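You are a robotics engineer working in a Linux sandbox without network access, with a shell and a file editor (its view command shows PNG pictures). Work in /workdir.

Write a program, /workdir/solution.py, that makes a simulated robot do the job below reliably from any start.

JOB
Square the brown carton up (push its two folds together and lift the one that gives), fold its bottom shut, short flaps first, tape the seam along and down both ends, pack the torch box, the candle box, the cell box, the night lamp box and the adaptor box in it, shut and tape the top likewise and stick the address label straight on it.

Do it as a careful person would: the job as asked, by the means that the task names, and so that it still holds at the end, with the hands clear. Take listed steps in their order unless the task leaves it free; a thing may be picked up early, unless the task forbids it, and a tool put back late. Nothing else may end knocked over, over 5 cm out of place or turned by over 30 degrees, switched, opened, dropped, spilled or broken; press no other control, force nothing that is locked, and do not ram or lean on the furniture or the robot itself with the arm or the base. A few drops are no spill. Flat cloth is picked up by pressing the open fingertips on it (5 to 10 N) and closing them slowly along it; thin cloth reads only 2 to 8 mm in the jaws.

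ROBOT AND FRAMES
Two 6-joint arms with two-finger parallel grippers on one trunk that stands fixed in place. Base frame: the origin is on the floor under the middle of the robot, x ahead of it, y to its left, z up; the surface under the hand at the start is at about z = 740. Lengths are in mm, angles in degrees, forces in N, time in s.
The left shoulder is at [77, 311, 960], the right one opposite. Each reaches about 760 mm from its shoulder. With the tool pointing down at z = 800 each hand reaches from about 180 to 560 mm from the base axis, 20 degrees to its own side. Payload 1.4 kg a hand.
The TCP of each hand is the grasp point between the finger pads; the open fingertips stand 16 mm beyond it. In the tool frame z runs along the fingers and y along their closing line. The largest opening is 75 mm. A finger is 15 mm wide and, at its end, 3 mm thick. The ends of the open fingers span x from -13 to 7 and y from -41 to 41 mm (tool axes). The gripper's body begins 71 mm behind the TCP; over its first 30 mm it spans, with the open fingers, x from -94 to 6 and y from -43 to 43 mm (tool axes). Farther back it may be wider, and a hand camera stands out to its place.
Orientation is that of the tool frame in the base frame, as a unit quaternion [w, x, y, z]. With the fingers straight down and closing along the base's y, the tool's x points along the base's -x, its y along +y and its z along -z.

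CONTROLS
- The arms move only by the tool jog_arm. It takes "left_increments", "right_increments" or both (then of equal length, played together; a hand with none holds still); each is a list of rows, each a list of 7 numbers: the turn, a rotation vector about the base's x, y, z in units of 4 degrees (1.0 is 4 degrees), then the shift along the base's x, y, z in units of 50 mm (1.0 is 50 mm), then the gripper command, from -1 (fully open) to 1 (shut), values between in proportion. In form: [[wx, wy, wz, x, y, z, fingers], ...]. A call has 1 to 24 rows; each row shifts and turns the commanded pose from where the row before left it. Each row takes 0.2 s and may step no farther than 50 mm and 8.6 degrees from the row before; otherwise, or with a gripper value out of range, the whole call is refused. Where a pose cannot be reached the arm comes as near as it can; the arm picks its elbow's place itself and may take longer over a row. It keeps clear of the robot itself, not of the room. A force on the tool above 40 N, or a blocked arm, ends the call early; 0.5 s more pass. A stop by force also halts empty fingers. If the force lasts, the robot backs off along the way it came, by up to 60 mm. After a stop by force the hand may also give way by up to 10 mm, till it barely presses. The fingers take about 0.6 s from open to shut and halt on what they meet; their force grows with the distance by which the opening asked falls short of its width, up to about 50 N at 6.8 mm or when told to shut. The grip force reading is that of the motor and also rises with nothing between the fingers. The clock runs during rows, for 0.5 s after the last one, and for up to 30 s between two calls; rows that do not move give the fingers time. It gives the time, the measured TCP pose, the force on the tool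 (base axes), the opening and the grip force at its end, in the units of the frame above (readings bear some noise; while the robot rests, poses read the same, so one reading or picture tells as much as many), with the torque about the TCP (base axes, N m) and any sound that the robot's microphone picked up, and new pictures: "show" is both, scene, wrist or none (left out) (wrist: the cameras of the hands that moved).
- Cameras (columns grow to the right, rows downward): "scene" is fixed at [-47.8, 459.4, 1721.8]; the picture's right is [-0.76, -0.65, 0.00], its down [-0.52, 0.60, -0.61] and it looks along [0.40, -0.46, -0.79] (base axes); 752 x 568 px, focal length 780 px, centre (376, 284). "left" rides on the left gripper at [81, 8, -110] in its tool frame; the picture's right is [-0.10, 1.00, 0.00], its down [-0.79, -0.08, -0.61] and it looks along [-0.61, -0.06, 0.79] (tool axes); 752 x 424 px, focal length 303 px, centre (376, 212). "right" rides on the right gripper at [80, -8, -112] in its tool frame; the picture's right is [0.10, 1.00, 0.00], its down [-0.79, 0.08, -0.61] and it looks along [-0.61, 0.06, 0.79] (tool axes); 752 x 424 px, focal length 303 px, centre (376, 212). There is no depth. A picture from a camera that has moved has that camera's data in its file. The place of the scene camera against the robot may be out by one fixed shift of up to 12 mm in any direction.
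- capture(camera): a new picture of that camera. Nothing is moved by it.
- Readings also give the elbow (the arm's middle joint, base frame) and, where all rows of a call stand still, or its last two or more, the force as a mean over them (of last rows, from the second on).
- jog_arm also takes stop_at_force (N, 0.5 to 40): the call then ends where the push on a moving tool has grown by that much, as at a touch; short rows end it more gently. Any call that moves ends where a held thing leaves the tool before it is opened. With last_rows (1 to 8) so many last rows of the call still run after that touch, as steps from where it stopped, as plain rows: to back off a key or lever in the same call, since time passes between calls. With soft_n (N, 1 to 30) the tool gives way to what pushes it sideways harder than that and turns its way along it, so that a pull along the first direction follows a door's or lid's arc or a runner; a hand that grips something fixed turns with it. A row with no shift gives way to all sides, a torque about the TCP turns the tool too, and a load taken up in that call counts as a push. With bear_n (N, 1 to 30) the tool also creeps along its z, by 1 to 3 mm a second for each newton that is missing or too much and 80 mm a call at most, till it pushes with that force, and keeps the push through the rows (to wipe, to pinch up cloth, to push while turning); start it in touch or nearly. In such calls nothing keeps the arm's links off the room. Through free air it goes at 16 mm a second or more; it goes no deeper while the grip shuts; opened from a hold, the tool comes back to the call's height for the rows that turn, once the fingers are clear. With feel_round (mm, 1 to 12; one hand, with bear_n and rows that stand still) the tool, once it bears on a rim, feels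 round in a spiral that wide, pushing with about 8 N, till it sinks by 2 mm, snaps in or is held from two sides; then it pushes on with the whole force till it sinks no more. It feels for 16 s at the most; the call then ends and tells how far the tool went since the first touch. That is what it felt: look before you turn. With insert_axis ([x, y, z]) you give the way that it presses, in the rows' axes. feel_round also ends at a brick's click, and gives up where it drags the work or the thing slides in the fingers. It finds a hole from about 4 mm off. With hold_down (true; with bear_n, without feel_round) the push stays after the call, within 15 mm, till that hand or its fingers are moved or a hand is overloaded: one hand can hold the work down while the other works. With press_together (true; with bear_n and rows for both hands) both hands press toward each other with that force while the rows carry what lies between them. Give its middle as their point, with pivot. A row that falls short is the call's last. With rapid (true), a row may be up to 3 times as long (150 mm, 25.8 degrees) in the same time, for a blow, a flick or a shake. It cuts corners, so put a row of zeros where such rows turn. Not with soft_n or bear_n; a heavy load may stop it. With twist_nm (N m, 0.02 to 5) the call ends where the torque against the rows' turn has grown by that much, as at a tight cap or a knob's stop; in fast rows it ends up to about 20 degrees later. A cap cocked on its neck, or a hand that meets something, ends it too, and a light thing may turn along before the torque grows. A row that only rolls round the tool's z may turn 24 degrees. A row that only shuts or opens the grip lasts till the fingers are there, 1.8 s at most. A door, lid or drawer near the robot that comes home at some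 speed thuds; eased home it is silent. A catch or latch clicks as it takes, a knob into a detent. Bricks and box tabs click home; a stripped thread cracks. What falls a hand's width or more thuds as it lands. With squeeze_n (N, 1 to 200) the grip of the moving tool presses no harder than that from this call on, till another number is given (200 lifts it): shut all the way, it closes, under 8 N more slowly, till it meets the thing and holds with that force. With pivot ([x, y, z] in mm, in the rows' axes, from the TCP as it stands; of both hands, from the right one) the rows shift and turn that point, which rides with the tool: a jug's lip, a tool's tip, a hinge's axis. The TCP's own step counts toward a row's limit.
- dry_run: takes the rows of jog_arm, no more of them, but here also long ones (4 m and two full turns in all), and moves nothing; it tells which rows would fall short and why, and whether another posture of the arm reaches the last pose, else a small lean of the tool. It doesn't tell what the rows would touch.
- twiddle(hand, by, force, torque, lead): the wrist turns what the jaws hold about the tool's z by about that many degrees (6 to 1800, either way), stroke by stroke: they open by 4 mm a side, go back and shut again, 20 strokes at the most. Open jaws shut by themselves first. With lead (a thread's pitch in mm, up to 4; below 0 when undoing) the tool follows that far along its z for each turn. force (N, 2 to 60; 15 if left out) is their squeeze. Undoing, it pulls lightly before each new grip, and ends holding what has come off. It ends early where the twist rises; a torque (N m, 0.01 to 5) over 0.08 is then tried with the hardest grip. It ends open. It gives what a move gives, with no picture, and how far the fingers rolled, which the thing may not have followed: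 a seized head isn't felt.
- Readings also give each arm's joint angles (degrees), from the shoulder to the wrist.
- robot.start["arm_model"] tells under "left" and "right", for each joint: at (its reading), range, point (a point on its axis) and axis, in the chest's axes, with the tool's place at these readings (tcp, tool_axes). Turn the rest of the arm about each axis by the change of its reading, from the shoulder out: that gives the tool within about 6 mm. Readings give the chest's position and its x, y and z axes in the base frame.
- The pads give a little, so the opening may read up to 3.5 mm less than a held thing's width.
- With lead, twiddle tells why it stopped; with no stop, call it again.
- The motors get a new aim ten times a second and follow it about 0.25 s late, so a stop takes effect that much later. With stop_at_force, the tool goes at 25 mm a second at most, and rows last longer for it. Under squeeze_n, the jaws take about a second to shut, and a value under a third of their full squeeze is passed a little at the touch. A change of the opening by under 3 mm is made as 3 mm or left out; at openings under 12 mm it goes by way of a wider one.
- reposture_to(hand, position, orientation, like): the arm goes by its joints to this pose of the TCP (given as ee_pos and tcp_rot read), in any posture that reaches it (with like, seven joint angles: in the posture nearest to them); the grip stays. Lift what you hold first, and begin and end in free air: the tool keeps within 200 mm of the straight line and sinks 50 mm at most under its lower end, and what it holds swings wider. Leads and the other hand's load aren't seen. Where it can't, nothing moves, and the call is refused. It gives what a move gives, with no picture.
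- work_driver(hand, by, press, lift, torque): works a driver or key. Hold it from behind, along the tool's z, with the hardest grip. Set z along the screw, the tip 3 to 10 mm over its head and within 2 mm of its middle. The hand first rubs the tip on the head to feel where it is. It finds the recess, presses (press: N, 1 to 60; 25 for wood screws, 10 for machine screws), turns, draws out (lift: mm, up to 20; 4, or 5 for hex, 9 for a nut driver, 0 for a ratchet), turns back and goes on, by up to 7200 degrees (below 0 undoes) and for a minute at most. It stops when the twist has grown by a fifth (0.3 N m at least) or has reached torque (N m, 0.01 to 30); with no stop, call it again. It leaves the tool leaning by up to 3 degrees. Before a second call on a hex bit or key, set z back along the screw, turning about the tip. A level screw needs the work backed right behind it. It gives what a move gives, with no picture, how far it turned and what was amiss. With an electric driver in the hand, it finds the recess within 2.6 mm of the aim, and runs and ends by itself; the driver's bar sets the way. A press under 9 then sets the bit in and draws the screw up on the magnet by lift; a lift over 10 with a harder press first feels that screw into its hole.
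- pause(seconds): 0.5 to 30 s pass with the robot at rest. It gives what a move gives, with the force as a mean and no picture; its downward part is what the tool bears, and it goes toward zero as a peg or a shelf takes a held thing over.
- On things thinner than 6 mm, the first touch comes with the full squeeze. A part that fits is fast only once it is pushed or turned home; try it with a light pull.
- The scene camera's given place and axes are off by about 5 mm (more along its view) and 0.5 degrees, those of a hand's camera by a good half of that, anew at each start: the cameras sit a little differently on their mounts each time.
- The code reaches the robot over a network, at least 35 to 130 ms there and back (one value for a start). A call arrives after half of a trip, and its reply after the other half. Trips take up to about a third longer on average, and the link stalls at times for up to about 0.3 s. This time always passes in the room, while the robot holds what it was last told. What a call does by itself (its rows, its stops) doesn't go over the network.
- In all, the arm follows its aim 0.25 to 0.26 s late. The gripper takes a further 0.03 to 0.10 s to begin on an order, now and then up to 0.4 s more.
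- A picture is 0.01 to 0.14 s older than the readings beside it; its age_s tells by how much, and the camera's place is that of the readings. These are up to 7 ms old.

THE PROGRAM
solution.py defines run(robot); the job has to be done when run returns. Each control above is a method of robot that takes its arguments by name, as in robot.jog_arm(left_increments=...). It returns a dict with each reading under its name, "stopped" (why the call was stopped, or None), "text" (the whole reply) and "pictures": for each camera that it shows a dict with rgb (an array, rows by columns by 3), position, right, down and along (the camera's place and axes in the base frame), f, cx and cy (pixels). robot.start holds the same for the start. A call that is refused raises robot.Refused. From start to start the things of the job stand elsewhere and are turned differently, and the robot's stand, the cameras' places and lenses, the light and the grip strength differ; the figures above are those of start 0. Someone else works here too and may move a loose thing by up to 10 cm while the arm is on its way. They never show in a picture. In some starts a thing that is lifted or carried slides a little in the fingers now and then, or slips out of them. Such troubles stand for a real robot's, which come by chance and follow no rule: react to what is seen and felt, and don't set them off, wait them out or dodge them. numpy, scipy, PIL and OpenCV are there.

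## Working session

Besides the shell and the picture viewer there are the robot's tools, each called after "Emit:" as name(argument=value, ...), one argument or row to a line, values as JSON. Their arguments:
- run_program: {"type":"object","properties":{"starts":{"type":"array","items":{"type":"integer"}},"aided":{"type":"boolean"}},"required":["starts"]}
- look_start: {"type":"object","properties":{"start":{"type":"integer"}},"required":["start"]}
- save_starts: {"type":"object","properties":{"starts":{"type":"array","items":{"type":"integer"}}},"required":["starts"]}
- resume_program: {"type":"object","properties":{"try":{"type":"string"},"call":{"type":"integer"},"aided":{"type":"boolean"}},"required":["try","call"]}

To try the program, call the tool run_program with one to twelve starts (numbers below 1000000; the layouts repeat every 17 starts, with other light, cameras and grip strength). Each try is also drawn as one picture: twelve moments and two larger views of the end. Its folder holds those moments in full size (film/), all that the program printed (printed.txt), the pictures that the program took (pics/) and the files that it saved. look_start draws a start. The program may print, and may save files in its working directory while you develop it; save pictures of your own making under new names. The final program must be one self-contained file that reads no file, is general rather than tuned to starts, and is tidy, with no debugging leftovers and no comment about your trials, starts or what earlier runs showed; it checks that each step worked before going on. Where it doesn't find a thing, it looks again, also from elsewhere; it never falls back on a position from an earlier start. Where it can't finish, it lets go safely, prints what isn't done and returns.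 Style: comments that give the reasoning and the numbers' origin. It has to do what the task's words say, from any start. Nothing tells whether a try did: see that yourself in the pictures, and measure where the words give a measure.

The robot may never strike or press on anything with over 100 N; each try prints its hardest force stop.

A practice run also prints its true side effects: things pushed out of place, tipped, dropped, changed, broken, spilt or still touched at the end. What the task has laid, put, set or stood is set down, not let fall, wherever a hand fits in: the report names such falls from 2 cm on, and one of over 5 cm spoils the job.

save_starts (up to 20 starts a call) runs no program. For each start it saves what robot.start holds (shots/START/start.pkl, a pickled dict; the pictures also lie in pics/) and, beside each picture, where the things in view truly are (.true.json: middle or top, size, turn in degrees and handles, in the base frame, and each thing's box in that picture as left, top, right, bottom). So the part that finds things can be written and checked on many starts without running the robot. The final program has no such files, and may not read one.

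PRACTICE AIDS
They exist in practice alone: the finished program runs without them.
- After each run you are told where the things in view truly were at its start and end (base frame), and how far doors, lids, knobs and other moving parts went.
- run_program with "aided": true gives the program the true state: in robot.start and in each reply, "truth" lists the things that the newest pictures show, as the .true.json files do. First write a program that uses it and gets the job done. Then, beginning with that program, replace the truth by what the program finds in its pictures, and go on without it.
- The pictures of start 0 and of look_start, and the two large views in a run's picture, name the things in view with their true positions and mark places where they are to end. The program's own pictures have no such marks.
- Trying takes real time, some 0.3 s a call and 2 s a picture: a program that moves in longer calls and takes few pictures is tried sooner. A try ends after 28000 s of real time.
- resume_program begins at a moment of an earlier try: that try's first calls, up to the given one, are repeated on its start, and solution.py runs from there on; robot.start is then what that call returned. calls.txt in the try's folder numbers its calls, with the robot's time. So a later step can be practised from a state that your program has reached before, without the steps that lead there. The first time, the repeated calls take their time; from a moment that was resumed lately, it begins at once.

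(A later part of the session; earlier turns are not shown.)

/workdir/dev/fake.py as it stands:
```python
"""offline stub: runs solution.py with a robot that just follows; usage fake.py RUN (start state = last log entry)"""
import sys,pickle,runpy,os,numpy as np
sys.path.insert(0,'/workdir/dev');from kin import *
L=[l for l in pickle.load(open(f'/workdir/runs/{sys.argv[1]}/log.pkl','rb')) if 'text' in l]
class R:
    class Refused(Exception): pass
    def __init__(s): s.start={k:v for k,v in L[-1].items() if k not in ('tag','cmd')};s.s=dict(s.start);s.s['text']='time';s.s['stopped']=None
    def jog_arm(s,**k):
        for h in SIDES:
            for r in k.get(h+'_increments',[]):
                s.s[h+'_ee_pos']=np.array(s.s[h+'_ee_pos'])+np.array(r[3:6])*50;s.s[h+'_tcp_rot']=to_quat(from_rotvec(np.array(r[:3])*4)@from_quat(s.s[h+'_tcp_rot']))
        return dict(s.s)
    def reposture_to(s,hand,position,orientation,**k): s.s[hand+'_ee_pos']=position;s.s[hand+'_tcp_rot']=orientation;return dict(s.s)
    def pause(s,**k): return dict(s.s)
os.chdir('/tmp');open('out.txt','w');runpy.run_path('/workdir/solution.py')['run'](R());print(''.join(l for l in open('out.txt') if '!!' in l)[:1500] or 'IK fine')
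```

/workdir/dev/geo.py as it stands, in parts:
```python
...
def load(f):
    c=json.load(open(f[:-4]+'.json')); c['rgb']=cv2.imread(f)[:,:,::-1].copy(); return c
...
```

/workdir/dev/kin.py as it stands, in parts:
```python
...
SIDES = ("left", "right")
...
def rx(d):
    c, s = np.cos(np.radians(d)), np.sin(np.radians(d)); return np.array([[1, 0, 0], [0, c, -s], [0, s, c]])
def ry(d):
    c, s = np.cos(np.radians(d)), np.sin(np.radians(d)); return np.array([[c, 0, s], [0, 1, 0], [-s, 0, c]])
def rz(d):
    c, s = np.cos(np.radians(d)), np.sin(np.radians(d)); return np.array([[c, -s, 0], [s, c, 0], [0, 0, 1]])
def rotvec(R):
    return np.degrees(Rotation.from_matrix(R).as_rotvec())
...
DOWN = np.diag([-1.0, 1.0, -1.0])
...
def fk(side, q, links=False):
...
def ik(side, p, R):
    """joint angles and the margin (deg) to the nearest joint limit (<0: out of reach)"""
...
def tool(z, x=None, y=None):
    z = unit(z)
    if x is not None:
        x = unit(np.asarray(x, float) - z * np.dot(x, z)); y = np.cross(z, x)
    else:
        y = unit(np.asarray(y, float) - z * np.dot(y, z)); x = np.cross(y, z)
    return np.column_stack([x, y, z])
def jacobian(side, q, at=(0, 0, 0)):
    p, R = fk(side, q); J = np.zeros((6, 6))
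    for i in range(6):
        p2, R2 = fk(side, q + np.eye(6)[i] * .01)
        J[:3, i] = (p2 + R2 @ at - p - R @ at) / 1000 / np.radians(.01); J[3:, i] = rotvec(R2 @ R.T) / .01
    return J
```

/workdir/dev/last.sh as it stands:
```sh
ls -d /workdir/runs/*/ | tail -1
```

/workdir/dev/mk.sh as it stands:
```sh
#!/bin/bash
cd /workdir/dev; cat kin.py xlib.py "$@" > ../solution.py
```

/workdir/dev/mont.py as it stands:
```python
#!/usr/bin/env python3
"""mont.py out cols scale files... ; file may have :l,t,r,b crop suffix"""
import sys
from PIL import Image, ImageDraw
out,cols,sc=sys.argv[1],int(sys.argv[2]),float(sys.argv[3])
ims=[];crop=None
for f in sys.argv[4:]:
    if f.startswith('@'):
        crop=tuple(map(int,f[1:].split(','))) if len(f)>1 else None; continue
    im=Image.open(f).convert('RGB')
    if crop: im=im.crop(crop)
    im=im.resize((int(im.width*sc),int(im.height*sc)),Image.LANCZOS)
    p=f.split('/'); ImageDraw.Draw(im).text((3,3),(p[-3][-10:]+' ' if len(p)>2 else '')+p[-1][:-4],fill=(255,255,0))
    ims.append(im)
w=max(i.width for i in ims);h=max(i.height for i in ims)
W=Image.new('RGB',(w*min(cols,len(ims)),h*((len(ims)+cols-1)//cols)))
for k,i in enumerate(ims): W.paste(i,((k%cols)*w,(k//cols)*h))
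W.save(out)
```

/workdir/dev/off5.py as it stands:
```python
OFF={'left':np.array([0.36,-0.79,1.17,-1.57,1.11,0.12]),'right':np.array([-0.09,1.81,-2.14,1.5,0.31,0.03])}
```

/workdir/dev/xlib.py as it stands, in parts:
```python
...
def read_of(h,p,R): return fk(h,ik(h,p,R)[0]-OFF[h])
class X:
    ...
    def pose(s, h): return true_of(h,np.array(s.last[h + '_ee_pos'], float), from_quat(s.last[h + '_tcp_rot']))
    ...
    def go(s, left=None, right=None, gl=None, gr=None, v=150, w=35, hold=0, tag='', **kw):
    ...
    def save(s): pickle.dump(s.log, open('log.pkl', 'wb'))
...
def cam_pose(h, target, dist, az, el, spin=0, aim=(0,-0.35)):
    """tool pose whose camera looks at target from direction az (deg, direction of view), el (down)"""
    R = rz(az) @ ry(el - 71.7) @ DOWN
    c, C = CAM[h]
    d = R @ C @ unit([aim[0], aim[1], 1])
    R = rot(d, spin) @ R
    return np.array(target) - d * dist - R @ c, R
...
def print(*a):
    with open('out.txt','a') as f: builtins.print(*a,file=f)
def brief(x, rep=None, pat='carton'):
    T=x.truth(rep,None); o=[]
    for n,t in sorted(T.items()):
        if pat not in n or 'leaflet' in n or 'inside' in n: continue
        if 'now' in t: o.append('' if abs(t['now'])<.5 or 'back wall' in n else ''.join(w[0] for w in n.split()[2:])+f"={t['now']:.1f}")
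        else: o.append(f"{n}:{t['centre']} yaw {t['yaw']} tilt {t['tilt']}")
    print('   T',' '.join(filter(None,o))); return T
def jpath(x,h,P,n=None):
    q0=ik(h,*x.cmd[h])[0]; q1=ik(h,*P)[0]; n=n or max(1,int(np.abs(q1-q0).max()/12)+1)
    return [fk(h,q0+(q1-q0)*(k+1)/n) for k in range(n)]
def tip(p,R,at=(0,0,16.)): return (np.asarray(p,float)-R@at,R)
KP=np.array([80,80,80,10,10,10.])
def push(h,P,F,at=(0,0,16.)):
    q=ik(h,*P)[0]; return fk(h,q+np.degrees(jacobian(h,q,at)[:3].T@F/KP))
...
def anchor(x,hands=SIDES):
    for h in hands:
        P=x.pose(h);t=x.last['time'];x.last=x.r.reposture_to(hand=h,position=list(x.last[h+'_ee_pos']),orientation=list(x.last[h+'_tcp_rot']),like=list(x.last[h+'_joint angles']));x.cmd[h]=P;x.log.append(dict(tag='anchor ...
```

View /tmp/m.png

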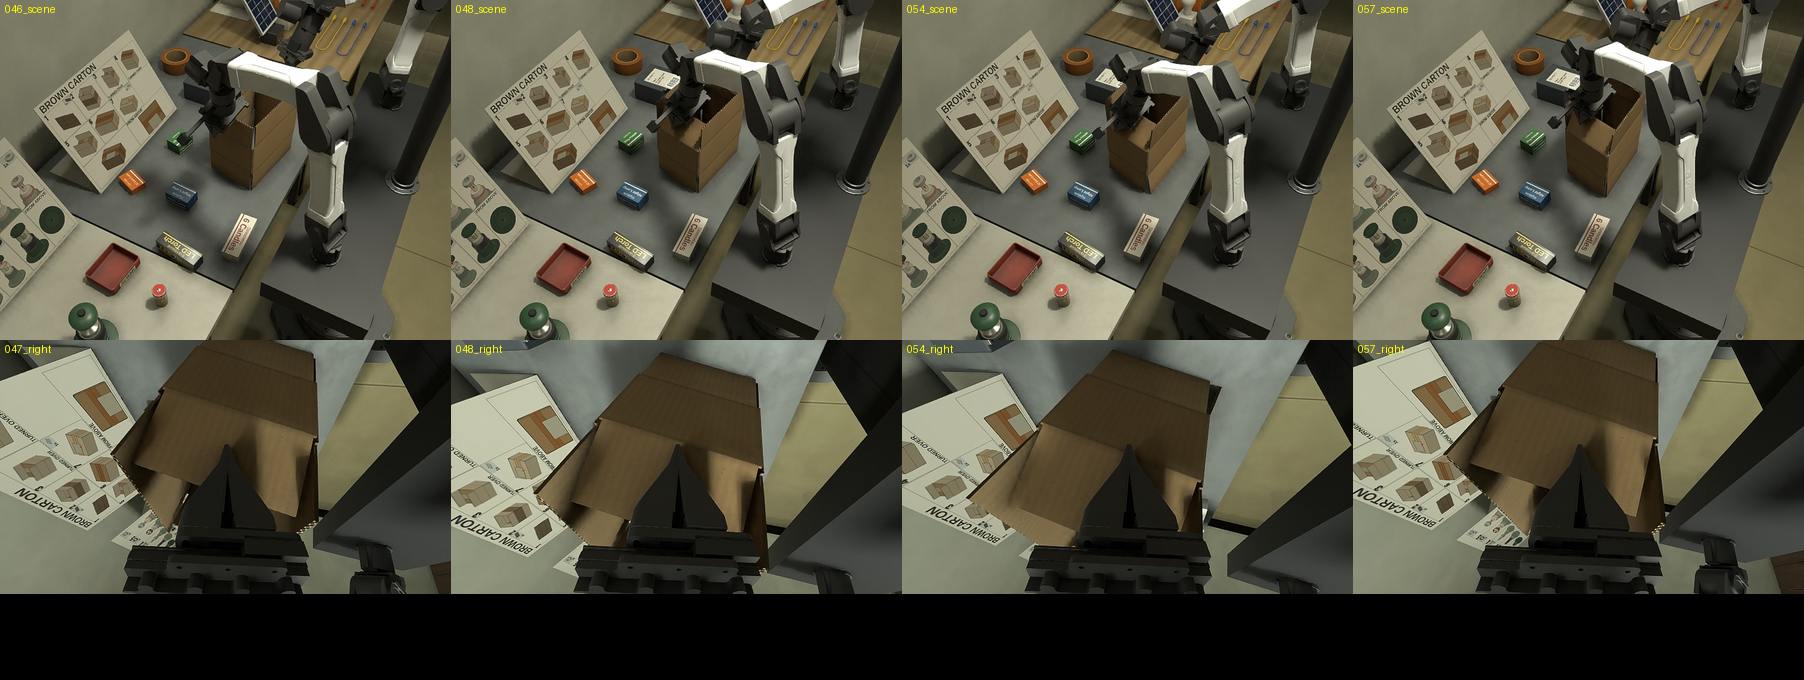

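```bash
cd /workdir; cat > dev/e14.py <<'E'
def run(robot):
    x = X(robot);anchor(x)
    A=rz(80);c=np.array([310,12,866.])+A@[4,-77,51]
    W=lambda a,b,z: c+A@[a,b,z]
    RR=tool(A@[.35,-.2,-.9],x=A@[-1,0,0]);RL=tool(A@[-.35,-.2,-.9],x=A@[1,0,0]);at=(-13,0,16)
    def arc(s,t,F,r=60):
        t=np.radians(t);n=np.array([-s*np.cos(t),0,-np.sin(t)])
        return push('left' if s>0 else 'right',tip(W(*(np.array([s*(110-r*np.sin(t)),10*s,-4+r*np.cos(t)])-3.5*n)),RL if s>0 else RR,at),A@n*F,at)
    def fold(ts,F=5.5,**k): x.go(right=[arc(-1,t,F) for t in ts],left=[arc(1,t,F) for t in ts],v=60,show='both',**k);brief(x)
    fold((0,),0);fold((0,20,45),tag='45');fold((70,90),tag='90');fold((60,30,10),0)
    fold((45,70,90));robot.pause(seconds=10);fold((90,));fold((60,30),0)
    fold((70,90,110,135),tag='135');robot.pause(seconds=5);fold((110,90,60,40),0)
    x.save()
E
dev/mk.sh off5.py e14.py; python3 dev/fake.py 018_start5
```

```text
IK fine
```

Emit:
resume_program(
  try="018_start5",
  call=36,
  aided=true,
)

```text
start 5: the program ran to its end; ended at 110 s after 13 calls; force stops 0; side effects: none; picture: runs/019_start5/film.png
truly, at the start (base frame, mm): brown carton middle [410.0, 35.0, 742.0], turned -90.0 degrees; torch box middle [402.0, 399.0, 759.0], turned -8.0 degrees; brown carton inside top [365.0, 35.0, 818.0], turned -90.0 degrees; candle box middle [284.0, 288.0, 755.0], turned 93.0 degrees; cell box middle [648.0, 256.0, 752.0], turned -21.0 degrees; night lamp box middle [490.0, 240.0, 760.0], turned -4.0 degrees; adaptor box middle [606.0, 55.0, 760.0], turned -100.0 degrees; address label middle [630.0, -210.0, 815.0], turned -90.0 degrees; brown carton back bottom flap middle [321.0, -115.0, 751.0], turned to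 0.0 degrees (shut 90.0, open 0.0); brown carton front bottom flap middle [321.0, 35.0, 742.0], turned to 0.0 degrees (shut 90.0, open 0.0); brown carton left bottom flap middle [325.0, 70.0, 748.0], turned to 0.0 degrees (shut 90.0, open 0.0); brown carton back wall middle [410.0, -115.0, 751.0], turned to 178.0 degrees (shut 90.0, open 0.0); brown carton left wall middle [410.0, 70.0, 748.0], turned to 2.0 degrees (shut 90.0, open 0.0); brown carton back top flap middle [499.0, -115.0, 751.0], turned to 0.0 degrees (shut 90.0, open 0.0); brown carton front top flap middle [499.0, 35.0, 742.0], turned to 0.0 degrees (shut 90.0, open 0.0); brown carton left top flap middle [495.0, 70.0, 748.0], turned to 0.0 degrees (shut 90.0, open 0.0)
truly, at the end (base frame, mm): brown carton middle [310.0, 14.0, 866.0], turned -97.0 degrees; torch box middle [402.0, 399.0, 759.0], turned -8.0 degrees; brown carton inside top [386.0, 5.0, 911.0], turned -97.0 degrees; candle box middle [284.0, 288.0, 755.0], turned 93.0 degrees; cell box middle [648.0, 256.0, 752.0], turned -21.0 degrees; night lamp box middle [490.0, 240.0, 760.0], turned -4.0 degrees; adaptor box middle [606.0, 55.0, 760.0], turned -100.0 degrees; address label middle [630.0, -210.0, 815.0], turned -90.0 degrees; brown carton left bottom flap middle [394.0, 79.0, 928.0], turned to 66.9 degrees (shut 90.0, open 0.0); brown carton right bottom flap middle [377.0, -71.0, 910.0], turned to 94.8 degrees (shut 90.0, open 0.0); brown carton right wall middle [372.0, -108.0, 866.0], turned to 88.4 degrees (shut 90.0, open 0.0); brown carton left wall middle [400.0, 114.0, 866.0], turned to 88.4 degrees (shut 90.0, open 0.0); brown carton front bottom flap middle [310.0, 14.0, 955.0], turned to 1.2 degrees (shut 90.0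, open 0.0); brown carton back bottom flap middle [461.0, -9.0, 955.0], turned to 1.4 degrees (shut 90.0, open 0.0); brown carton back wall middle [462.0, -9.0, 866.0], turned to 91.6 degrees (shut 90.0, open 0.0); brown carton right top flap middle [372.0, -108.0, 782.0], turned to 0.0 degrees (shut 90.0, open 0.0)
truly, parts that move: brown carton back bottom flap turns from 90 (shut) to 0 (open) degrees: 0 at the start, -8.4 to 1.7 on the way, 1.4 at the end; brown carton front bottom flap turns from 90 (shut) to 0 (open) degrees: 0 at the start, 0 to 6 on the way, 1.2 at the end; brown carton left bottom flap turns from 90 (shut) to 0 (open) degrees: 0 at the start, -0.3 to 114.9 on the way, 66.9 at the end; brown carton back wall turns from 90 (shut) to 0 (open) degrees: 178 at the start, 45 to 178 on the way, 91.6 at the end; brown carton left wall turns from 90 (shut) to 0 (open) degrees: 2 at the start, 2 to 135 on the way, 88.4 at the end; brown carton back top flap turns from 90 (shut) to 0 (open) degrees: 0 at the start, 0 to 0 on the way, 0 at the end; brown carton front top flap turns from 90 (shut) to 0 (open) degrees: 0 at the start, 0 to 0 on the way, 0 at the end; brown carton left top flap turns from 90 (shut) to 0 (open) degrees: 0 at the start, 0 to 0 on the way, -0 at the end
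```

```bash
cd /workdir; D=$(dev/last.sh); cat $D/out.txt; python3 dev/mont.py /tmp/m.png 4 0.6 $(ls $D/pics/*_scene.png | tail -8|sed -n '1p;2p;7p;8p') $(ls $D/pics/*_right.png | tail -8|sed -n '1p;2p;7p;8p')
```

```text
   T brown carton:[310.0, 12.0, 866.0] yaw -99.0 tilt 90 bbf=1.5 lw=87.8 rbf=0.8 rw=87.8
#4 45 l p 386,98,967 e 7,20,9 3,-2,2 F 1,5,4 w 0.0 
#4 45 r p 374,-99,963 e -2,-29,2 -5,0,-2 F -4,-8,2 w 0.0 
   T brown carton:[309.0, 12.0, 866.0] yaw -97.0 tilt 90 bbf=1.4 lbf=35.0 lw=89.1 rbf=28.4 rw=89.1
#5 90 l p 384,76,925 e 12,-7,17 -2,-4,0 F -2,3,5 w 0.0 
#5 90 r p 379,-77,929 e 11,0,22 1,-4,0 F -2,-3,7 w 0.0 
   T brown carton:[310.0, 12.0, 866.0] yaw -97.0 tilt 90 bbf=1.4 lbf=96.2 lw=89.1 rbf=94.0 rw=89.1
   T brown carton:[310.0, 13.0, 866.0] yaw -97.0 tilt 90 bbf=1.4 lbf=48.8 lw=89.1 rbf=47.1 rw=89.1
   T brown carton:[310.0, 14.0, 866.0] yaw -97.0 tilt 90 bbf=1.4 lbf=96.9 lw=89.0 rbf=97.1 rw=89.0
   T brown carton:[310.0, 14.0, 866.0] yaw -97.0 tilt 90 bbf=1.4 lbf=97.8 lw=89.0 rbf=98.5 rw=89.0
   T brown carton:[310.0, 14.0, 866.0] yaw -97.0 tilt 90 bbf=1.4 lbf=57.5 lw=88.9 rbf=58.2 rw=88.9
#10 135 l p 396,74,907 e 18,-42,41 -10,-5,-2 F -2,-5,12 w 0.0 
#10 135 r p 374,-86,881 e 16,26,18 6,-4,1 F 2,6,4 w 0.0 
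   T brown carton:[311.0, 14.0, 866.0] yaw -97.0 tilt 90 bbf=1.4 fbf=6.0 lbf=114.9 lw=88.8 rbf=159.1 rw=88.8
   T brown carton:[310.0, 14.0, 866.0] yaw -97.0 tilt 90 bbf=1.4 fbf=1.2 lbf=66.9 lw=88.4 rbf=94.8 rw=88.4
```

View /tmp/m.png

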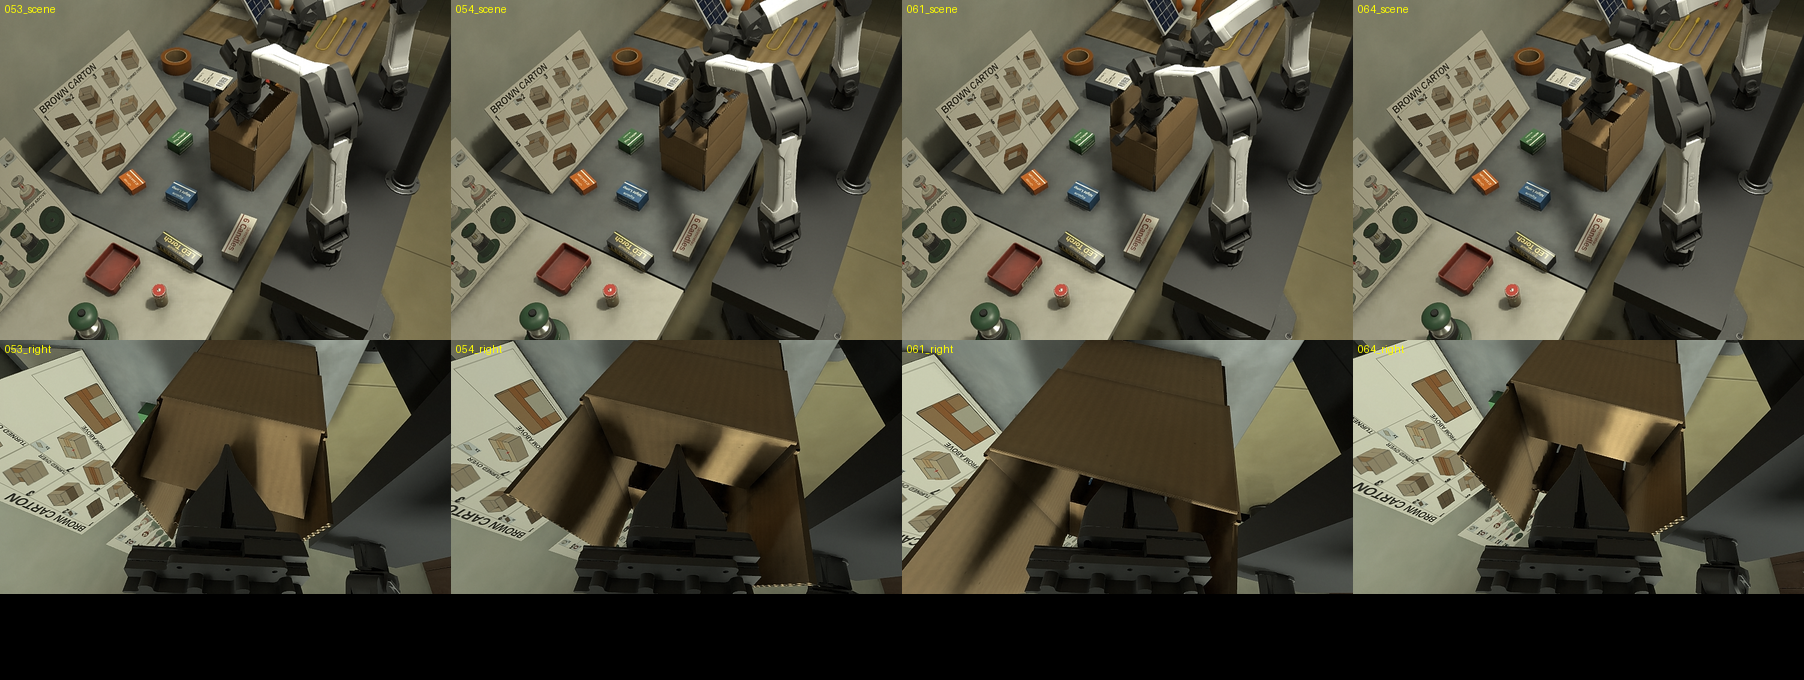

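```bash
cd /workdir
cat > dev/e15.py <<'E'
def run(robot):
    x = X(robot);anchor(x)
    A=rz(83);c=np.array([386,3,917.])
    W=lambda a,b,z: c+A@[a,b,z]
    x.go(right=(x.cmd['right'][0]+[0,-20,90],x.cmd['right'][1]),left=[(x.cmd['left'][0]+[0,20,90],x.cmd['left'][1])])
    x.go(left=jpath(x,'left',tip([400,200,1020],rz(-30)@ry(-40)@DOWN)))
    G=lambda z:(W(0,77,z),A@ry(-30)@DOWN)
    x.go(right=jpath(x,'right',G(115)),gr=40);x.go(right=G(62));x.go(gr=0,hold=3,tag='pinch');x.go(right=G(100))
    A=rz(12);c=np.array([410,-100,917.])
    x.go(right=jpath(x,'right',G(100)));x.go(right=G(60),v=40);x.go(gr=40,hold=3);x.go(right=G(115),show='scene');T=brief(x)
    if abs(T['brown carton']['yaw']+168)<10: A=rz(T['brown carton']['yaw']+180);c=np.array(T['brown carton']['centre'])+A@[0,-77,51]
    RR=A@rx(35)@ry(-15)@DOWN;RL=A@rx(-45)@ry(-15)@DOWN;at=(-3,0,16)
    def arc(s,t,F,r=55,out=6.5):
        t=np.radians(t);n=np.array([0,-s*np.cos(t),-np.sin(t)])
        return push('left' if s>0 else 'right',tip(W(*(np.array([0,s*(75-r*np.sin(t)),r*np.cos(t)])-out*n)),RL if s>0 else RR,at),A@n*F,at)
    x.go(right=jpath(x,'right',arc(-1,0,0,110,40)),left=jpath(x,'left',arc(1,0,0,110,40)),gr=0)
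    def fold(ts,*a,**k): x.go(right=[arc(-1,t,*a) for t in ts],left=[arc(1,t,*a) for t in ts],v=60,**k);'show' in k and brief(x)
    fold((0,),0,60,30);fold((0,),0,60);fold((0,20,45),7,60,tag='45',show='scene');fold((70,90),7,55,tag='90',show='both');robot.pause(seconds=8);fold((70,50,30),0,show='both')
    fold((30,),0,90,40)
    x.save()
E
dev/mk.sh off5.py e15.py; python3 dev/fake.py 019_start5; tail -1 runs/019_start5/calls.txt
```

```text
IK fine
49 109.8 s jog_arm
```

Emit:
resume_program(
  try="019_start5",
  call=49,
  aided=true,
)

```text
start 5: the program ran to its end; ended at 153 s after 20 calls; force stops 0; side effects: parcel is still touched; parcel back is still touched; parcel back bottom is still touched; parcel front bottom is still touched; picture: runs/020_start5/film.png
truly, at the start (base frame, mm): brown carton middle [410.0, 35.0, 742.0], turned -90.0 degrees; torch box middle [402.0, 399.0, 759.0], turned -8.0 degrees; brown carton inside top [365.0, 35.0, 818.0], turned -90.0 degrees; candle box middle [284.0, 288.0, 755.0], turned 93.0 degrees; cell box middle [648.0, 256.0, 752.0], turned -21.0 degrees; night lamp box middle [490.0, 240.0, 760.0], turned -4.0 degrees; adaptor box middle [606.0, 55.0, 760.0], turned -100.0 degrees; address label middle [630.0, -210.0, 815.0], turned -90.0 degrees; brown carton back bottom flap middle [321.0, -115.0, 751.0], turned to 0.0 degrees (shut 90.0, open 0.0); brown carton front bottom flap middle [321.0, 35.0, 742.0], turned to 0.0 degrees (shut 90.0, open 0.0); brown carton left bottom flap middle [325.0, 70.0, 748.0], turned to 0.0 degrees (shut 90.0, open 0.0); brown carton back wall middle [410.0, -115.0, 751.0], turned to 178.0 degrees (shut 90.0, open 0.0); brown carton left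 wall middle [410.0, 70.0, 748.0], turned to 2.0 degrees (shut 90.0, open 0.0); brown carton back top flap middle [499.0, -115.0, 751.0], turned to 0.0 degrees (shut 90.0, open 0.0); brown carton front top flap middle [499.0, 35.0, 742.0], turned to 0.0 degrees (shut 90.0, open 0.0); brown carton left top flap middle [495.0, 70.0, 748.0], turned to 0.0 degrees (shut 90.0, open 0.0)
truly, at the end (base frame, mm): brown carton middle [387.0, -30.0, 937.0], turned -169.0 degrees; torch box middle [402.0, 399.0, 759.0], turned -8.0 degrees; brown carton inside top [400.0, -99.0, 991.0], turned -169.0 degrees; candle box middle [284.0, 288.0, 755.0], turned 93.0 degrees; cell box middle [648.0, 256.0, 752.0], turned -21.0 degrees; night lamp box middle [490.0, 240.0, 760.0], turned -4.0 degrees; adaptor box middle [606.0, 55.0, 760.0], turned -100.0 degrees; address label middle [630.0, -210.0, 815.0], turned -90.0 degrees; brown carton front bottom flap middle [383.0, -19.0, 1025.0], turned to 0.5 degrees (shut 90.0, open 0.0); brown carton back bottom flap middle [406.0, -168.0, 1046.0], turned to 1.6 degrees (shut 90.0, open 0.0); brown carton back wall middle [411.0, -181.0, 958.0], turned to 92.6 degrees (shut 90.0, open 0.0); brown carton left bottom flap middle [471.0, -81.0, 1010.0], turned to 66.8 degrees (shut 90.0, open 0.0); brown carton back top flap middle [415.0, -192.0, 870.0], turned to 0.9 degrees (shut 90.0, open 0.0); brown carton left wall middle [509.0, -84.0, 949.0], turned to 87.4 degrees (shut 90.0, open 0.0); brown carton front top flap middle [392.0, -41.0, 848.0], turned to -1.1 degrees (shut 90.0, open 0.0); brown carton right wall middle [289.0, -128.0, 945.0], turned to 87.4 degrees (shut 90.0, open 0.0)
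truly, parts that move: brown carton back bottom flap turns from 90 (shut) to 0 (open) degrees: 0 at the start, 0 to 10.7 on the way, 1.6 at the end; brown carton front bottom flap turns from 90 (shut) to 0 (open) degrees: 0 at the start, -2.8 to 6 on the way, 0.5 at the end; brown carton left bottom flap turns from 90 (shut) to 0 (open) degrees: 0 at the start, -0.3 to 114.9 on the way, 66.8 at the end; brown carton back wall turns from 90 (shut) to 0 (open) degrees: 178 at the start, 90.9 to 178 on the way, 92.6 at the end; brown carton left wall turns from 90 (shut) to 0 (open) degrees: 2 at the start, 2 to 89.1 on the way, 87.4 at the end; brown carton back top flap turns from 90 (shut) to 0 (open) degrees: 0 at the start, 0 to 7.1 on the way, 0.9 at the end; brown carton front top flap turns from 90 (shut) to 0 (open) degrees: 0 at the start, -8 to 0 on the way, -1.1 at the end; brown carton left top flap turns from 90 (shut) to 0 (open) degrees: 0 at the start, 0 to 0 on the way, -0 at the end
```

```bash
cd /workdir; D=$(dev/last.sh); cat $D/out.txt; tail -1 $D/calls.txt; python3 dev/mont.py /tmp/m.png 4 0.6 $(ls $D/pics/*_scene.png | tail -4) $(ls $D/pics/*_right.png | tail -2) $(ls $D/pics/*_left.png | tail -2)
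```

```text
#7 pinch r p 311,13,981 e 2,1,2 0,0,0 F 1,0,1 w 2.6 
   T brown carton:[389.0, -21.0, 866.0] yaw -167.0 tilt 90 bbf=1.4 fbf=0.7 lbf=66.7 lw=88.1 rbf=94.5 rw=88.1
#16 45 l p 383,-13,940 e 3,41,-15 8,2,3 F -2,12,4 w 0.0 
#16 45 r p 421,-174,967 e 24,-42,1 -7,-6,-3 F 4,-14,5 w 0.0 
   T brown carton:[390.0, -23.0, 866.0] yaw -168.0 tilt 90 bbf=10.7 fbf=2.8 lbf=67.1 lw=88.3 rbf=94.5 rw=88.3
#17 90 l p 384,-21,928 e 13,21,43 0,-3,2 F -8,18,20 w 0.0 
#17 90 r p 431,-186,929 e 33,-48,17 -9,-8,-4 F 2,-16,14 w 0.0 
   T brown carton:[392.0, -32.0, 866.0] yaw -168.0 tilt 90 bbf=1.6 btf=6.6 fbf=0.5 ftf=-7.4 lbf=67.3 lw=87.4 rw=87.4
   T brown carton:[385.0, -33.0, 882.0] yaw -165.0 tilt 79 bbf=1.6 btf=0.9 fbf=0.5 ftf=-1.1 lbf=66.8 lw=87.4 rw=87.4
69 152.8 s jog_arm
```

View /tmp/m.png

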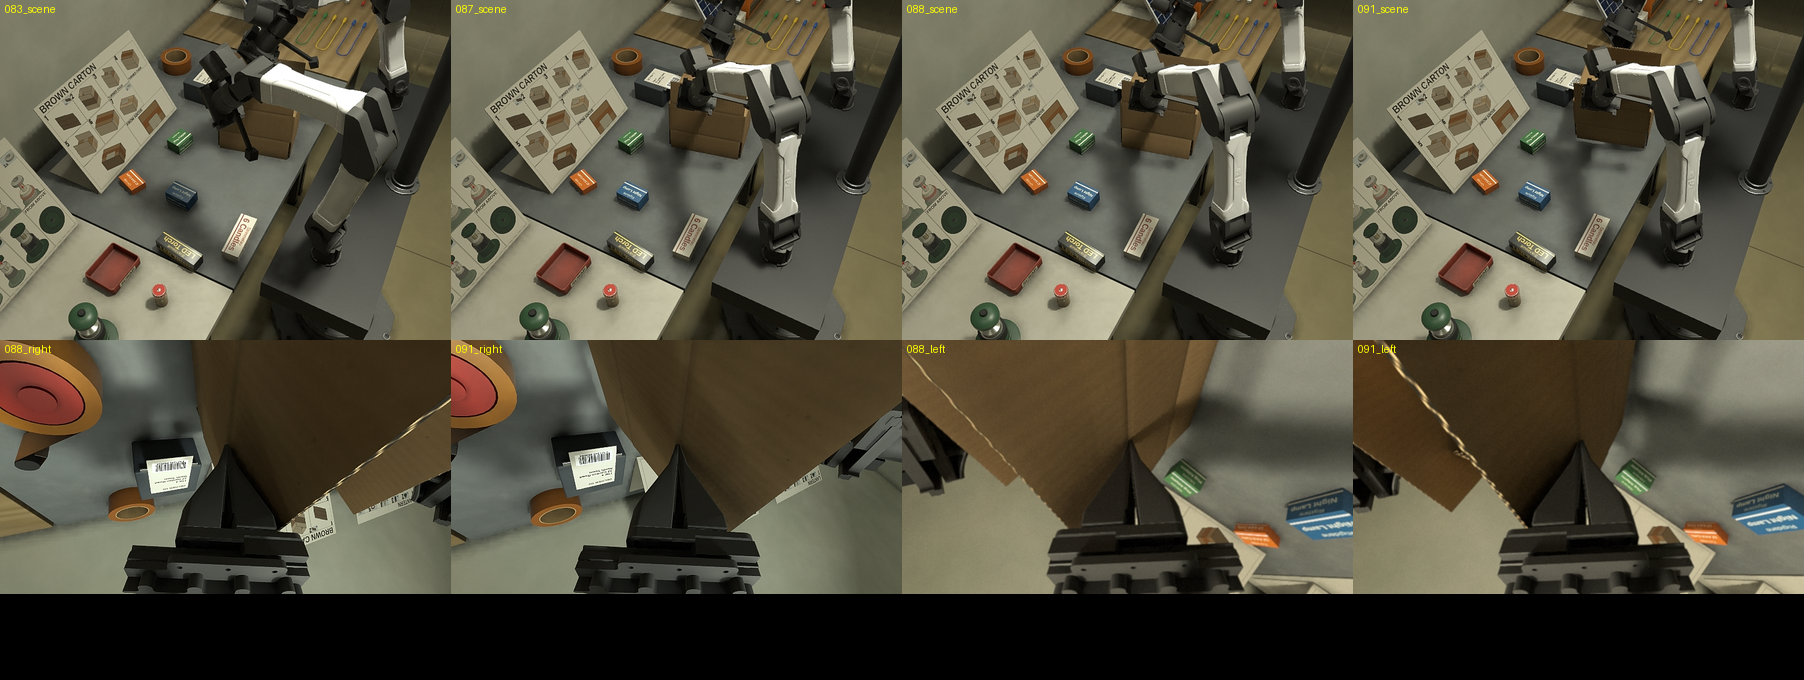

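```bash
cd /workdir; cat >> dev/xlib.py <<'E'
def servo(x,steps,cap=25,log=False,**kw):
    """steps: list of {hand:(pose,F,at)}; the deflection of each step is carried into the next"""
    if not hasattr(x,'I'): x.I={h:np.zeros(6) for h in SIDES}
    for k,s in enumerate(steps):
        q={h:ik(h,*P)[0] for h,(P,F,at) in s.items()}
        x.go(**{h:fk(h,q[h]+np.degrees(jacobian(h,q[h],at)[:3].T@F/KP)+x.I[h]) for h,(P,F,at) in s.items()},v=100,**(kw if k==len(steps)-1 else {}))
        o=''
        for h,(P,F,at) in s.items():
            p,R=x.pose(h);x.I[h]+=q[h]-ik(h,p,R)[0];o+=f" {h[0]} e{np.round(p+R@at-P[0]-P[1]@at)} F{np.round(x.last[h+'_contact_force'])}"
        if log: print('   ',k,o)
        if x.last['stopped'] or max(np.linalg.norm(x.last[h+'_contact_force']) for h in s)>cap: print('CAP');return
E
cat > dev/e16.py <<'E'
def run(robot):
    x = X(robot);anchor(x)
    A=rz(13);c=np.array([389,-21,866.])+A@[0,-77,51]
    W=lambda a,b,z: c+A@[a,b,z]
    RR=A@rx(25)@ry(-15)@DOWN;RL=A@rx(-30)@ry(-15)@DOWN;at=np.array((-3,0,16))
    def arc(s,t,F,r=55,out=6.5):
        t=np.radians(t);n=np.array([0,-s*np.cos(t),-np.sin(t)])
        return tip(W(*(np.array([0,s*(75-r*np.sin(t)),r*np.cos(t)])-out*n)),RL if s>0 else RR,at),A@n*F,at
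    def fold(ts,*a,**k): servo(x,[dict(right=arc(-1,t,*a),left=arc(1,t,*a)) for t in ts],log=True,**k);'show' in k and brief(x)
    fold((0,),0,64,30);fold((0,),0,64);fold((5,10,20,30,40),5,64,show='scene');fold((50,60,70,80,88),5,58,show='both');robot.pause(seconds=8)
    del x.I;fold((70,45),0,show='both')
    fold((30,),0,90,40)
    x.save()
E
dev/mk.sh off5.py e16.py; python3 dev/fake.py 020_start5
```

```text
IK fine
```

Emit:
resume_program(
  try="020_start5",
  call=63,
  aided=true,
)

```text
start 5: the program ran to its end; ended at 156 s after 14 calls; force stops 0; side effects: parcel back bottom is still touched; parcel front bottom is still touched; picture: runs/021_start5/film.png
truly, at the start (base frame, mm): brown carton middle [410.0, 35.0, 742.0], turned -90.0 degrees; torch box middle [402.0, 399.0, 759.0], turned -8.0 degrees; brown carton inside top [365.0, 35.0, 818.0], turned -90.0 degrees; candle box middle [284.0, 288.0, 755.0], turned 93.0 degrees; cell box middle [648.0, 256.0, 752.0], turned -21.0 degrees; night lamp box middle [490.0, 240.0, 760.0], turned -4.0 degrees; adaptor box middle [606.0, 55.0, 760.0], turned -100.0 degrees; address label middle [630.0, -210.0, 815.0], turned -90.0 degrees; brown carton back bottom flap middle [321.0, -115.0, 751.0], turned to 0.0 degrees (shut 90.0, open 0.0); brown carton front bottom flap middle [321.0, 35.0, 742.0], turned to 0.0 degrees (shut 90.0, open 0.0); brown carton left bottom flap middle [325.0, 70.0, 748.0], turned to 0.0 degrees (shut 90.0, open 0.0); brown carton back wall middle [410.0, -115.0, 751.0], turned to 178.0 degrees (shut 90.0, open 0.0); brown carton left wall middle [410.0, 70.0, 748.0], turned to 2.0 degrees (shut 90.0, open 0.0); brown carton back top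 flap middle [499.0, -115.0, 751.0], turned to 0.0 degrees (shut 90.0, open 0.0); brown carton front top flap middle [499.0, 35.0, 742.0], turned to 0.0 degrees (shut 90.0, open 0.0); brown carton left top flap middle [495.0, 70.0, 748.0], turned to 0.0 degrees (shut 90.0, open 0.0)
truly, at the end (base frame, mm): brown carton middle [384.0, -32.0, 866.0], turned -163.0 degrees; torch box middle [402.0, 399.0, 759.0], turned -8.0 degrees; brown carton inside top [405.0, -99.0, 920.0], turned -163.0 degrees; candle box middle [284.0, 288.0, 755.0], turned 93.0 degrees; cell box middle [648.0, 256.0, 752.0], turned -21.0 degrees; night lamp box middle [490.0, 240.0, 760.0], turned -4.0 degrees; adaptor box middle [606.0, 55.0, 760.0], turned -100.0 degrees; address label middle [630.0, -210.0, 815.0], turned -90.0 degrees; brown carton front bottom flap middle [382.0, -25.0, 954.0], turned to 6.4 degrees (shut 90.0, open 0.0); brown carton back bottom flap middle [423.0, -161.0, 973.0], turned to 8.8 degrees (shut 90.0, open 0.0); brown carton back wall middle [428.0, -178.0, 886.0], turned to 90.5 degrees (shut 90.0, open 0.0); brown carton left bottom flap middle [476.0, -75.0, 936.0], turned to 69.0 degrees (shut 90.0, open 0.0); brown carton right bottom flap middle [334.0, -122.0, 919.0], turned to 94.7 degrees (shut 90.0, open 0.0); brown carton left wall middle [513.0, -72.0, 876.0], turned to 89.5 degrees (shut 90.0, open 0.0); brown carton front top flap middle [387.0, -43.0, 778.0], turned to -0.9 degrees (shut 90.0, open 0.0); brown carton back top flap middle [431.0, -189.0, 798.0], turned to 1.5 degrees (shut 90.0, open 0.0)
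truly, parts that move: brown carton back bottom flap turns from 90 (shut) to 0 (open) degrees: 0 at the start, 0 to 8.9 on the way, 8.8 at the end; brown carton front bottom flap turns from 90 (shut) to 0 (open) degrees: 0 at the start, -2.4 to 6.4 on the way, 6.4 at the end; brown carton left bottom flap turns from 90 (shut) to 0 (open) degrees: 0 at the start, 0 to 69 on the way, 69 at the end; brown carton back wall turns from 90 (shut) to 0 (open) degrees: 178 at the start, 90.4 to 178 on the way, 90.5 at the end; brown carton left wall turns from 90 (shut) to 0 (open) degrees: 2 at the start, 2 to 89.6 on the way, 89.5 at the end; brown carton back top flap turns from 90 (shut) to 0 (open) degrees: 0 at the start, 0 to 1.5 on the way, 1.5 at the end; brown carton front top flap turns from 90 (shut) to 0 (open) degrees: 0 at the start, -0.9 to 0.7 on the way, -0.9 at the end; brown carton left top flap turns from 90 (shut) to 0 (open) degrees: 0 at the start, 0 to 0 on the way, -0 at the end
```

```bash
cd /workdir; D=$(dev/last.sh); cat $D/out.txt; tail -1 $D/calls.txt; python3 dev/mont.py /tmp/m.png 4 0.6 $(ls $D/pics/*_scene.png | tail -2) $(ls $D/pics/*_right.png | tail -2)
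```

```text
    0  r e[-1.  0. -6.] F[ 1. -1. -1.] l e[-1.  1.  1.] F[-4.  2. -2.]
    0  r e[ 2. -2.  3.] F[ 4. -0.  2.] l e[ 1.  0. -0.] F[-2.  2. -1.]
    0  r e[-1.  3.  3.] F[ 1. -6. -1.] l e[-1. -4.  1.] F[-1.  5.  1.]
    1  r e[ 0. -2.  1.] F[ 4. -5.  3.] l e[-2.  2.  1.] F[-5.  7. -0.]
    2  r e[  4. -12.  -1.] F[ 4. -9.  6.] l e[-2. 13. -4.] F[-5. 11.  1.]
    3  r e[  6. -21.   0.] F[  1. -14.   6.] l e[-4. 24. -9.] F[-5. 15.  3.]
    4  r e[ 10. -29.  -1.] F[  2. -20.   9.] l e[ -5.  33. -10.] F[-7. 21.  7.]
   T brown carton:[390.0, -23.0, 866.0] yaw -169.0 tilt 90 bbf=8.0 fbf=6.2 lbf=67.2 lw=89.5 rbf=94.7 rw=89.5
    0  r e[ 12. -31.   2.] F[  3. -26.  12.] l e[-6. 35. -2.] F[-6. 27. 15.]
CAP
   T brown carton:[390.0, -22.0, 866.0] yaw -169.0 tilt 90 bbf=8.2 fbf=6.2 ftf=0.7 lbf=67.3 lw=89.5 rbf=94.7 rw=89.5
    0  r e[ 16. -44.  19.] F[  0. -14.  14.] l e[-7. 47. 15.] F[-3. 11. 14.]
    1  r e[ 12. -28.   0.] F[ -2. -19.  16.] l e[-4. 29. -4.] F[-5. 18. 18.]
CAP
   T brown carton:[390.0, -24.0, 866.0] yaw -169.0 tilt 90 bbf=8.9 fbf=6.4 lbf=68.8 lw=89.4 rbf=94.7 rw=89.4
    0  r e[ 10.   3. -35.] F[  1. -14.  -1.] l e[ -8.   9. -58.] F[-9. 18. -2.]
77 156.0 s jog_arm
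```

View /tmp/m.png

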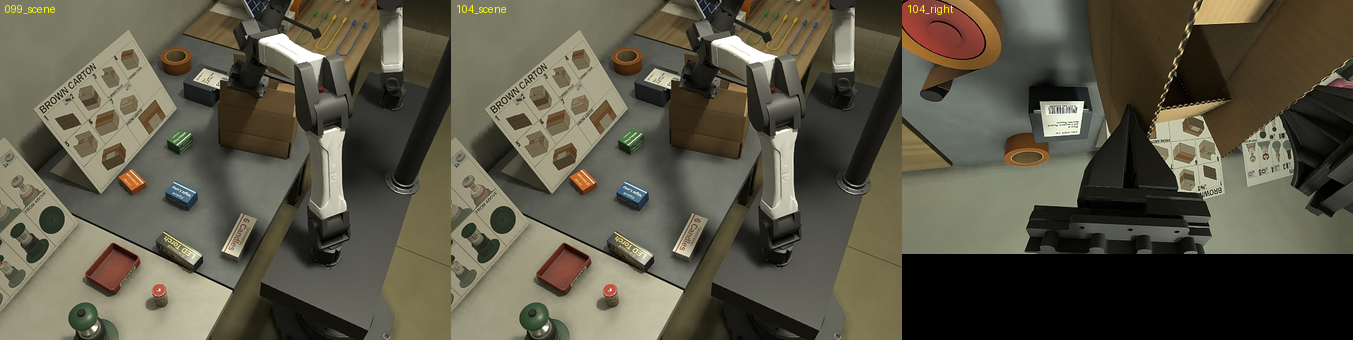

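```bash
cd /workdir
cat > dev/e17.py <<'E'
def run(robot):
    x = X(robot)
    rng=np.random.default_rng(0);out=[]
    x.go(left=jpath(x,'left',(np.array([300,480,1050.]),rz(30)@ry(-50)@DOWN)),right=jpath(x,'right',(np.array([400,-200,900.]),ry(-10)@DOWN)))
    p0,R0=read_of('right',*x.cmd['right'])
    while len(out)<260:
        p=rng.uniform([130,-480,760],[380,150,980]);az=np.degrees(np.arctan2(p[1]+300,p[0]-60))
        R=rz(az+rng.uniform(-70,70))@ry(-rng.uniform(-10,75))@DOWN@rz(rng.uniform(-130,130))
        q,m=ik('right',p,R)
        if m<6: continue
        L=fk('right',q,True)[2]
        if min(max(a[0]-150,a[2]-900) for a in (L[2],L[3],p,p+R@[80,0,-110]))>90 or min(max(a[0]-150,a[2]-900) for a in (L[2],L[3],p,p+R@[80,0,-110]))<-10: continue
        try: t=robot.dry_run(right_increments=[[*(rotvec(R@R0.T)/4),*((p-p0)/50),-1]])['text']
        except robot.Refused as e: t='REF '+str(e)
        out.append((p,R,t))
    pickle.dump(out,open('dry.pkl','wb'))
    c=np.array([400,-130,930.])
    x.go(left=jpath(x,'left',cam_pose('left',c,330,-75,25,aim=(0,-.25))))
    for roll,g in((-75,75),(-75,0),(15,0),(15,75),(105,75),(105,0)):
        R=rz(roll)@DOWN
        x.go(right=jpath(x,'right',(c+R@[44,0,80],R)),left=x.cmd['left'],gr=g,hold=4,show='both')
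    x.save()
E
dev/mk.sh off5.py e17.py
```

```text
(no output)
```

Emit:
run_program(
  starts=[5],
  aided=true,
)

```text
start 5: the program ran to its end; ended at 41 s after 268 calls; force stops 0; side effects: none; picture: runs/022_start5/film.png
truly, at the start (base frame, mm): brown carton middle [410.0, 35.0, 742.0], turned -90.0 degrees; torch box middle [402.0, 399.0, 759.0], turned -8.0 degrees; brown carton inside top [365.0, 35.0, 818.0], turned -90.0 degrees; candle box middle [284.0, 288.0, 755.0], turned 93.0 degrees; cell box middle [648.0, 256.0, 752.0], turned -21.0 degrees; night lamp box middle [490.0, 240.0, 760.0], turned -4.0 degrees; adaptor box middle [606.0, 55.0, 760.0], turned -100.0 degrees; address label middle [630.0, -210.0, 815.0], turned -90.0 degrees; brown carton back bottom flap middle [321.0, -115.0, 751.0], turned to 0.0 degrees (shut 90.0, open 0.0); brown carton front bottom flap middle [321.0, 35.0, 742.0], turned to 0.0 degrees (shut 90.0, open 0.0); brown carton left bottom flap middle [325.0, 70.0, 748.0], turned to 0.0 degrees (shut 90.0, open 0.0); brown carton back wall middle [410.0, -115.0, 751.0], turned to 178.0 degrees (shut 90.0, open 0.0); brown carton left wall middle [410.0, 70.0, 748.0], turned to 2.0 degrees (shut 90.0, open 0.0); brown carton back top flap middle [499.0, -115.0, 751.0], turned to 0.0 degrees (shut 90.0, open 0.0); brown carton front top flap middle [499.0, 35.0, 742.0], turned to 0.0 degrees (shut 90.0, open 0.0); brown carton left top flap middle [495.0, 70.0, 748.0], turned to 0.0 degrees (shut 90.0, open 0.0)
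truly, at the end (base frame, mm): brown carton middle [410.0, 35.0, 742.0], turned -90.0 degrees; torch box middle [402.0, 399.0, 759.0], turned -8.0 degrees; brown carton inside top [365.0, 35.0, 818.0], turned -90.0 degrees; candle box middle [284.0, 288.0, 755.0], turned 93.0 degrees; cell box middle [648.0, 256.0, 752.0], turned -21.0 degrees; night lamp box middle [490.0, 240.0, 760.0], turned -4.0 degrees; adaptor box middle [606.0, 55.0, 760.0], turned -100.0 degrees; address label middle [630.0, -210.0, 815.0], turned -90.0 degrees; brown carton right wall middle [410.0, -150.0, 744.0], turned to 2.0 degrees (shut 90.0, open 0.0); brown carton back wall middle [410.0, -115.0, 751.0], turned to 178.0 degrees (shut 90.0, open 0.0); brown carton right bottom flap middle [325.0, -150.0, 744.0], turned to -0.0 degrees (shut 90.0, open 0.0); brown carton right top flap middle [495.0, -150.0, 744.0], turned to -0.0 degrees (shut 90.0, open 0.0); brown carton back bottom flap middle [321.0, -115.0, 751.0], turned to 0.0 degrees (shut 90.0, open 0.0); brown carton back top flap middle [499.0, -115.0, 751.0], turned to 0.0 degrees (shut 90.0, open 0.0); red tape gun middle [439.0, -351.0, 769.0], turned 2.0 degrees; brown carton front bottom flap middle [321.0, 35.0, 742.0], turned to 0.0 degrees (shut 90.0, open 0.0)
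truly, parts that move: brown carton back bottom flap turns from 90 (shut) to 0 (open) degrees: 0 at the start, 0 to 0 on the way, 0 at the end; brown carton front bottom flap turns from 90 (shut) to 0 (open) degrees: 0 at the start, 0 to 0 on the way, 0 at the end; brown carton left bottom flap turns from 90 (shut) to 0 (open) degrees: 0 at the start, 0 to 0 on the way, 0 at the end; brown carton back wall turns from 90 (shut) to 0 (open) degrees: 178 at the start, 178 to 178 on the way, 178 at the end; brown carton left wall turns from 90 (shut) to 0 (open) degrees: 2 at the start, 2 to 2 on the way, 2 at the end; brown carton back top flap turns from 90 (shut) to 0 (open) degrees: 0 at the start, 0 to 0 on the way, 0 at the end; brown carton front top flap turns from 90 (shut) to 0 (open) degrees: 0 at the start, 0 to 0 on the way, 0 at the end; brown carton left top flap turns from 90 (shut) to 0 (open) degrees: 0 at the start, 0 to 0 on the way, 0 at the end
```

```bash
cd /workdir; D=$(dev/last.sh); cat $D/out.txt; python3 -c "
import pickle,re,collections
o=pickle.load(open('$D/dry.pkl','rb'))
for k,v in collections.Counter(re.sub(r'-?[\d.]+','N',t)[:330] for _,_,t in o).most_common(5): print(v,k)"; python3 dev/mont.py /tmp/m.png 3 1.6 @170,0,590,330 $(ls $D/pics/*_left.png | tail -6)
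```

```text
167 every row is in reach
47 right hand would fall short: row N (row N: the arm would meet the robot's body; short by N mm and N degrees; no clear posture reaches the last pose from here; it does with the tool turned by [N, N, N] degrees about the base axes)
44 right hand would fall short: row N (row N: the arm would meet the robot's body; short by N mm and N degrees; no clear posture reaches the last pose from here)
2 right hand would fall short: row N (row N: the arm would meet the robot's body; short by N mm and N degrees; another posture of the arm reaches the last pose)cat: /workdir/runs/022_start5//out.txt: No such file or directory
```

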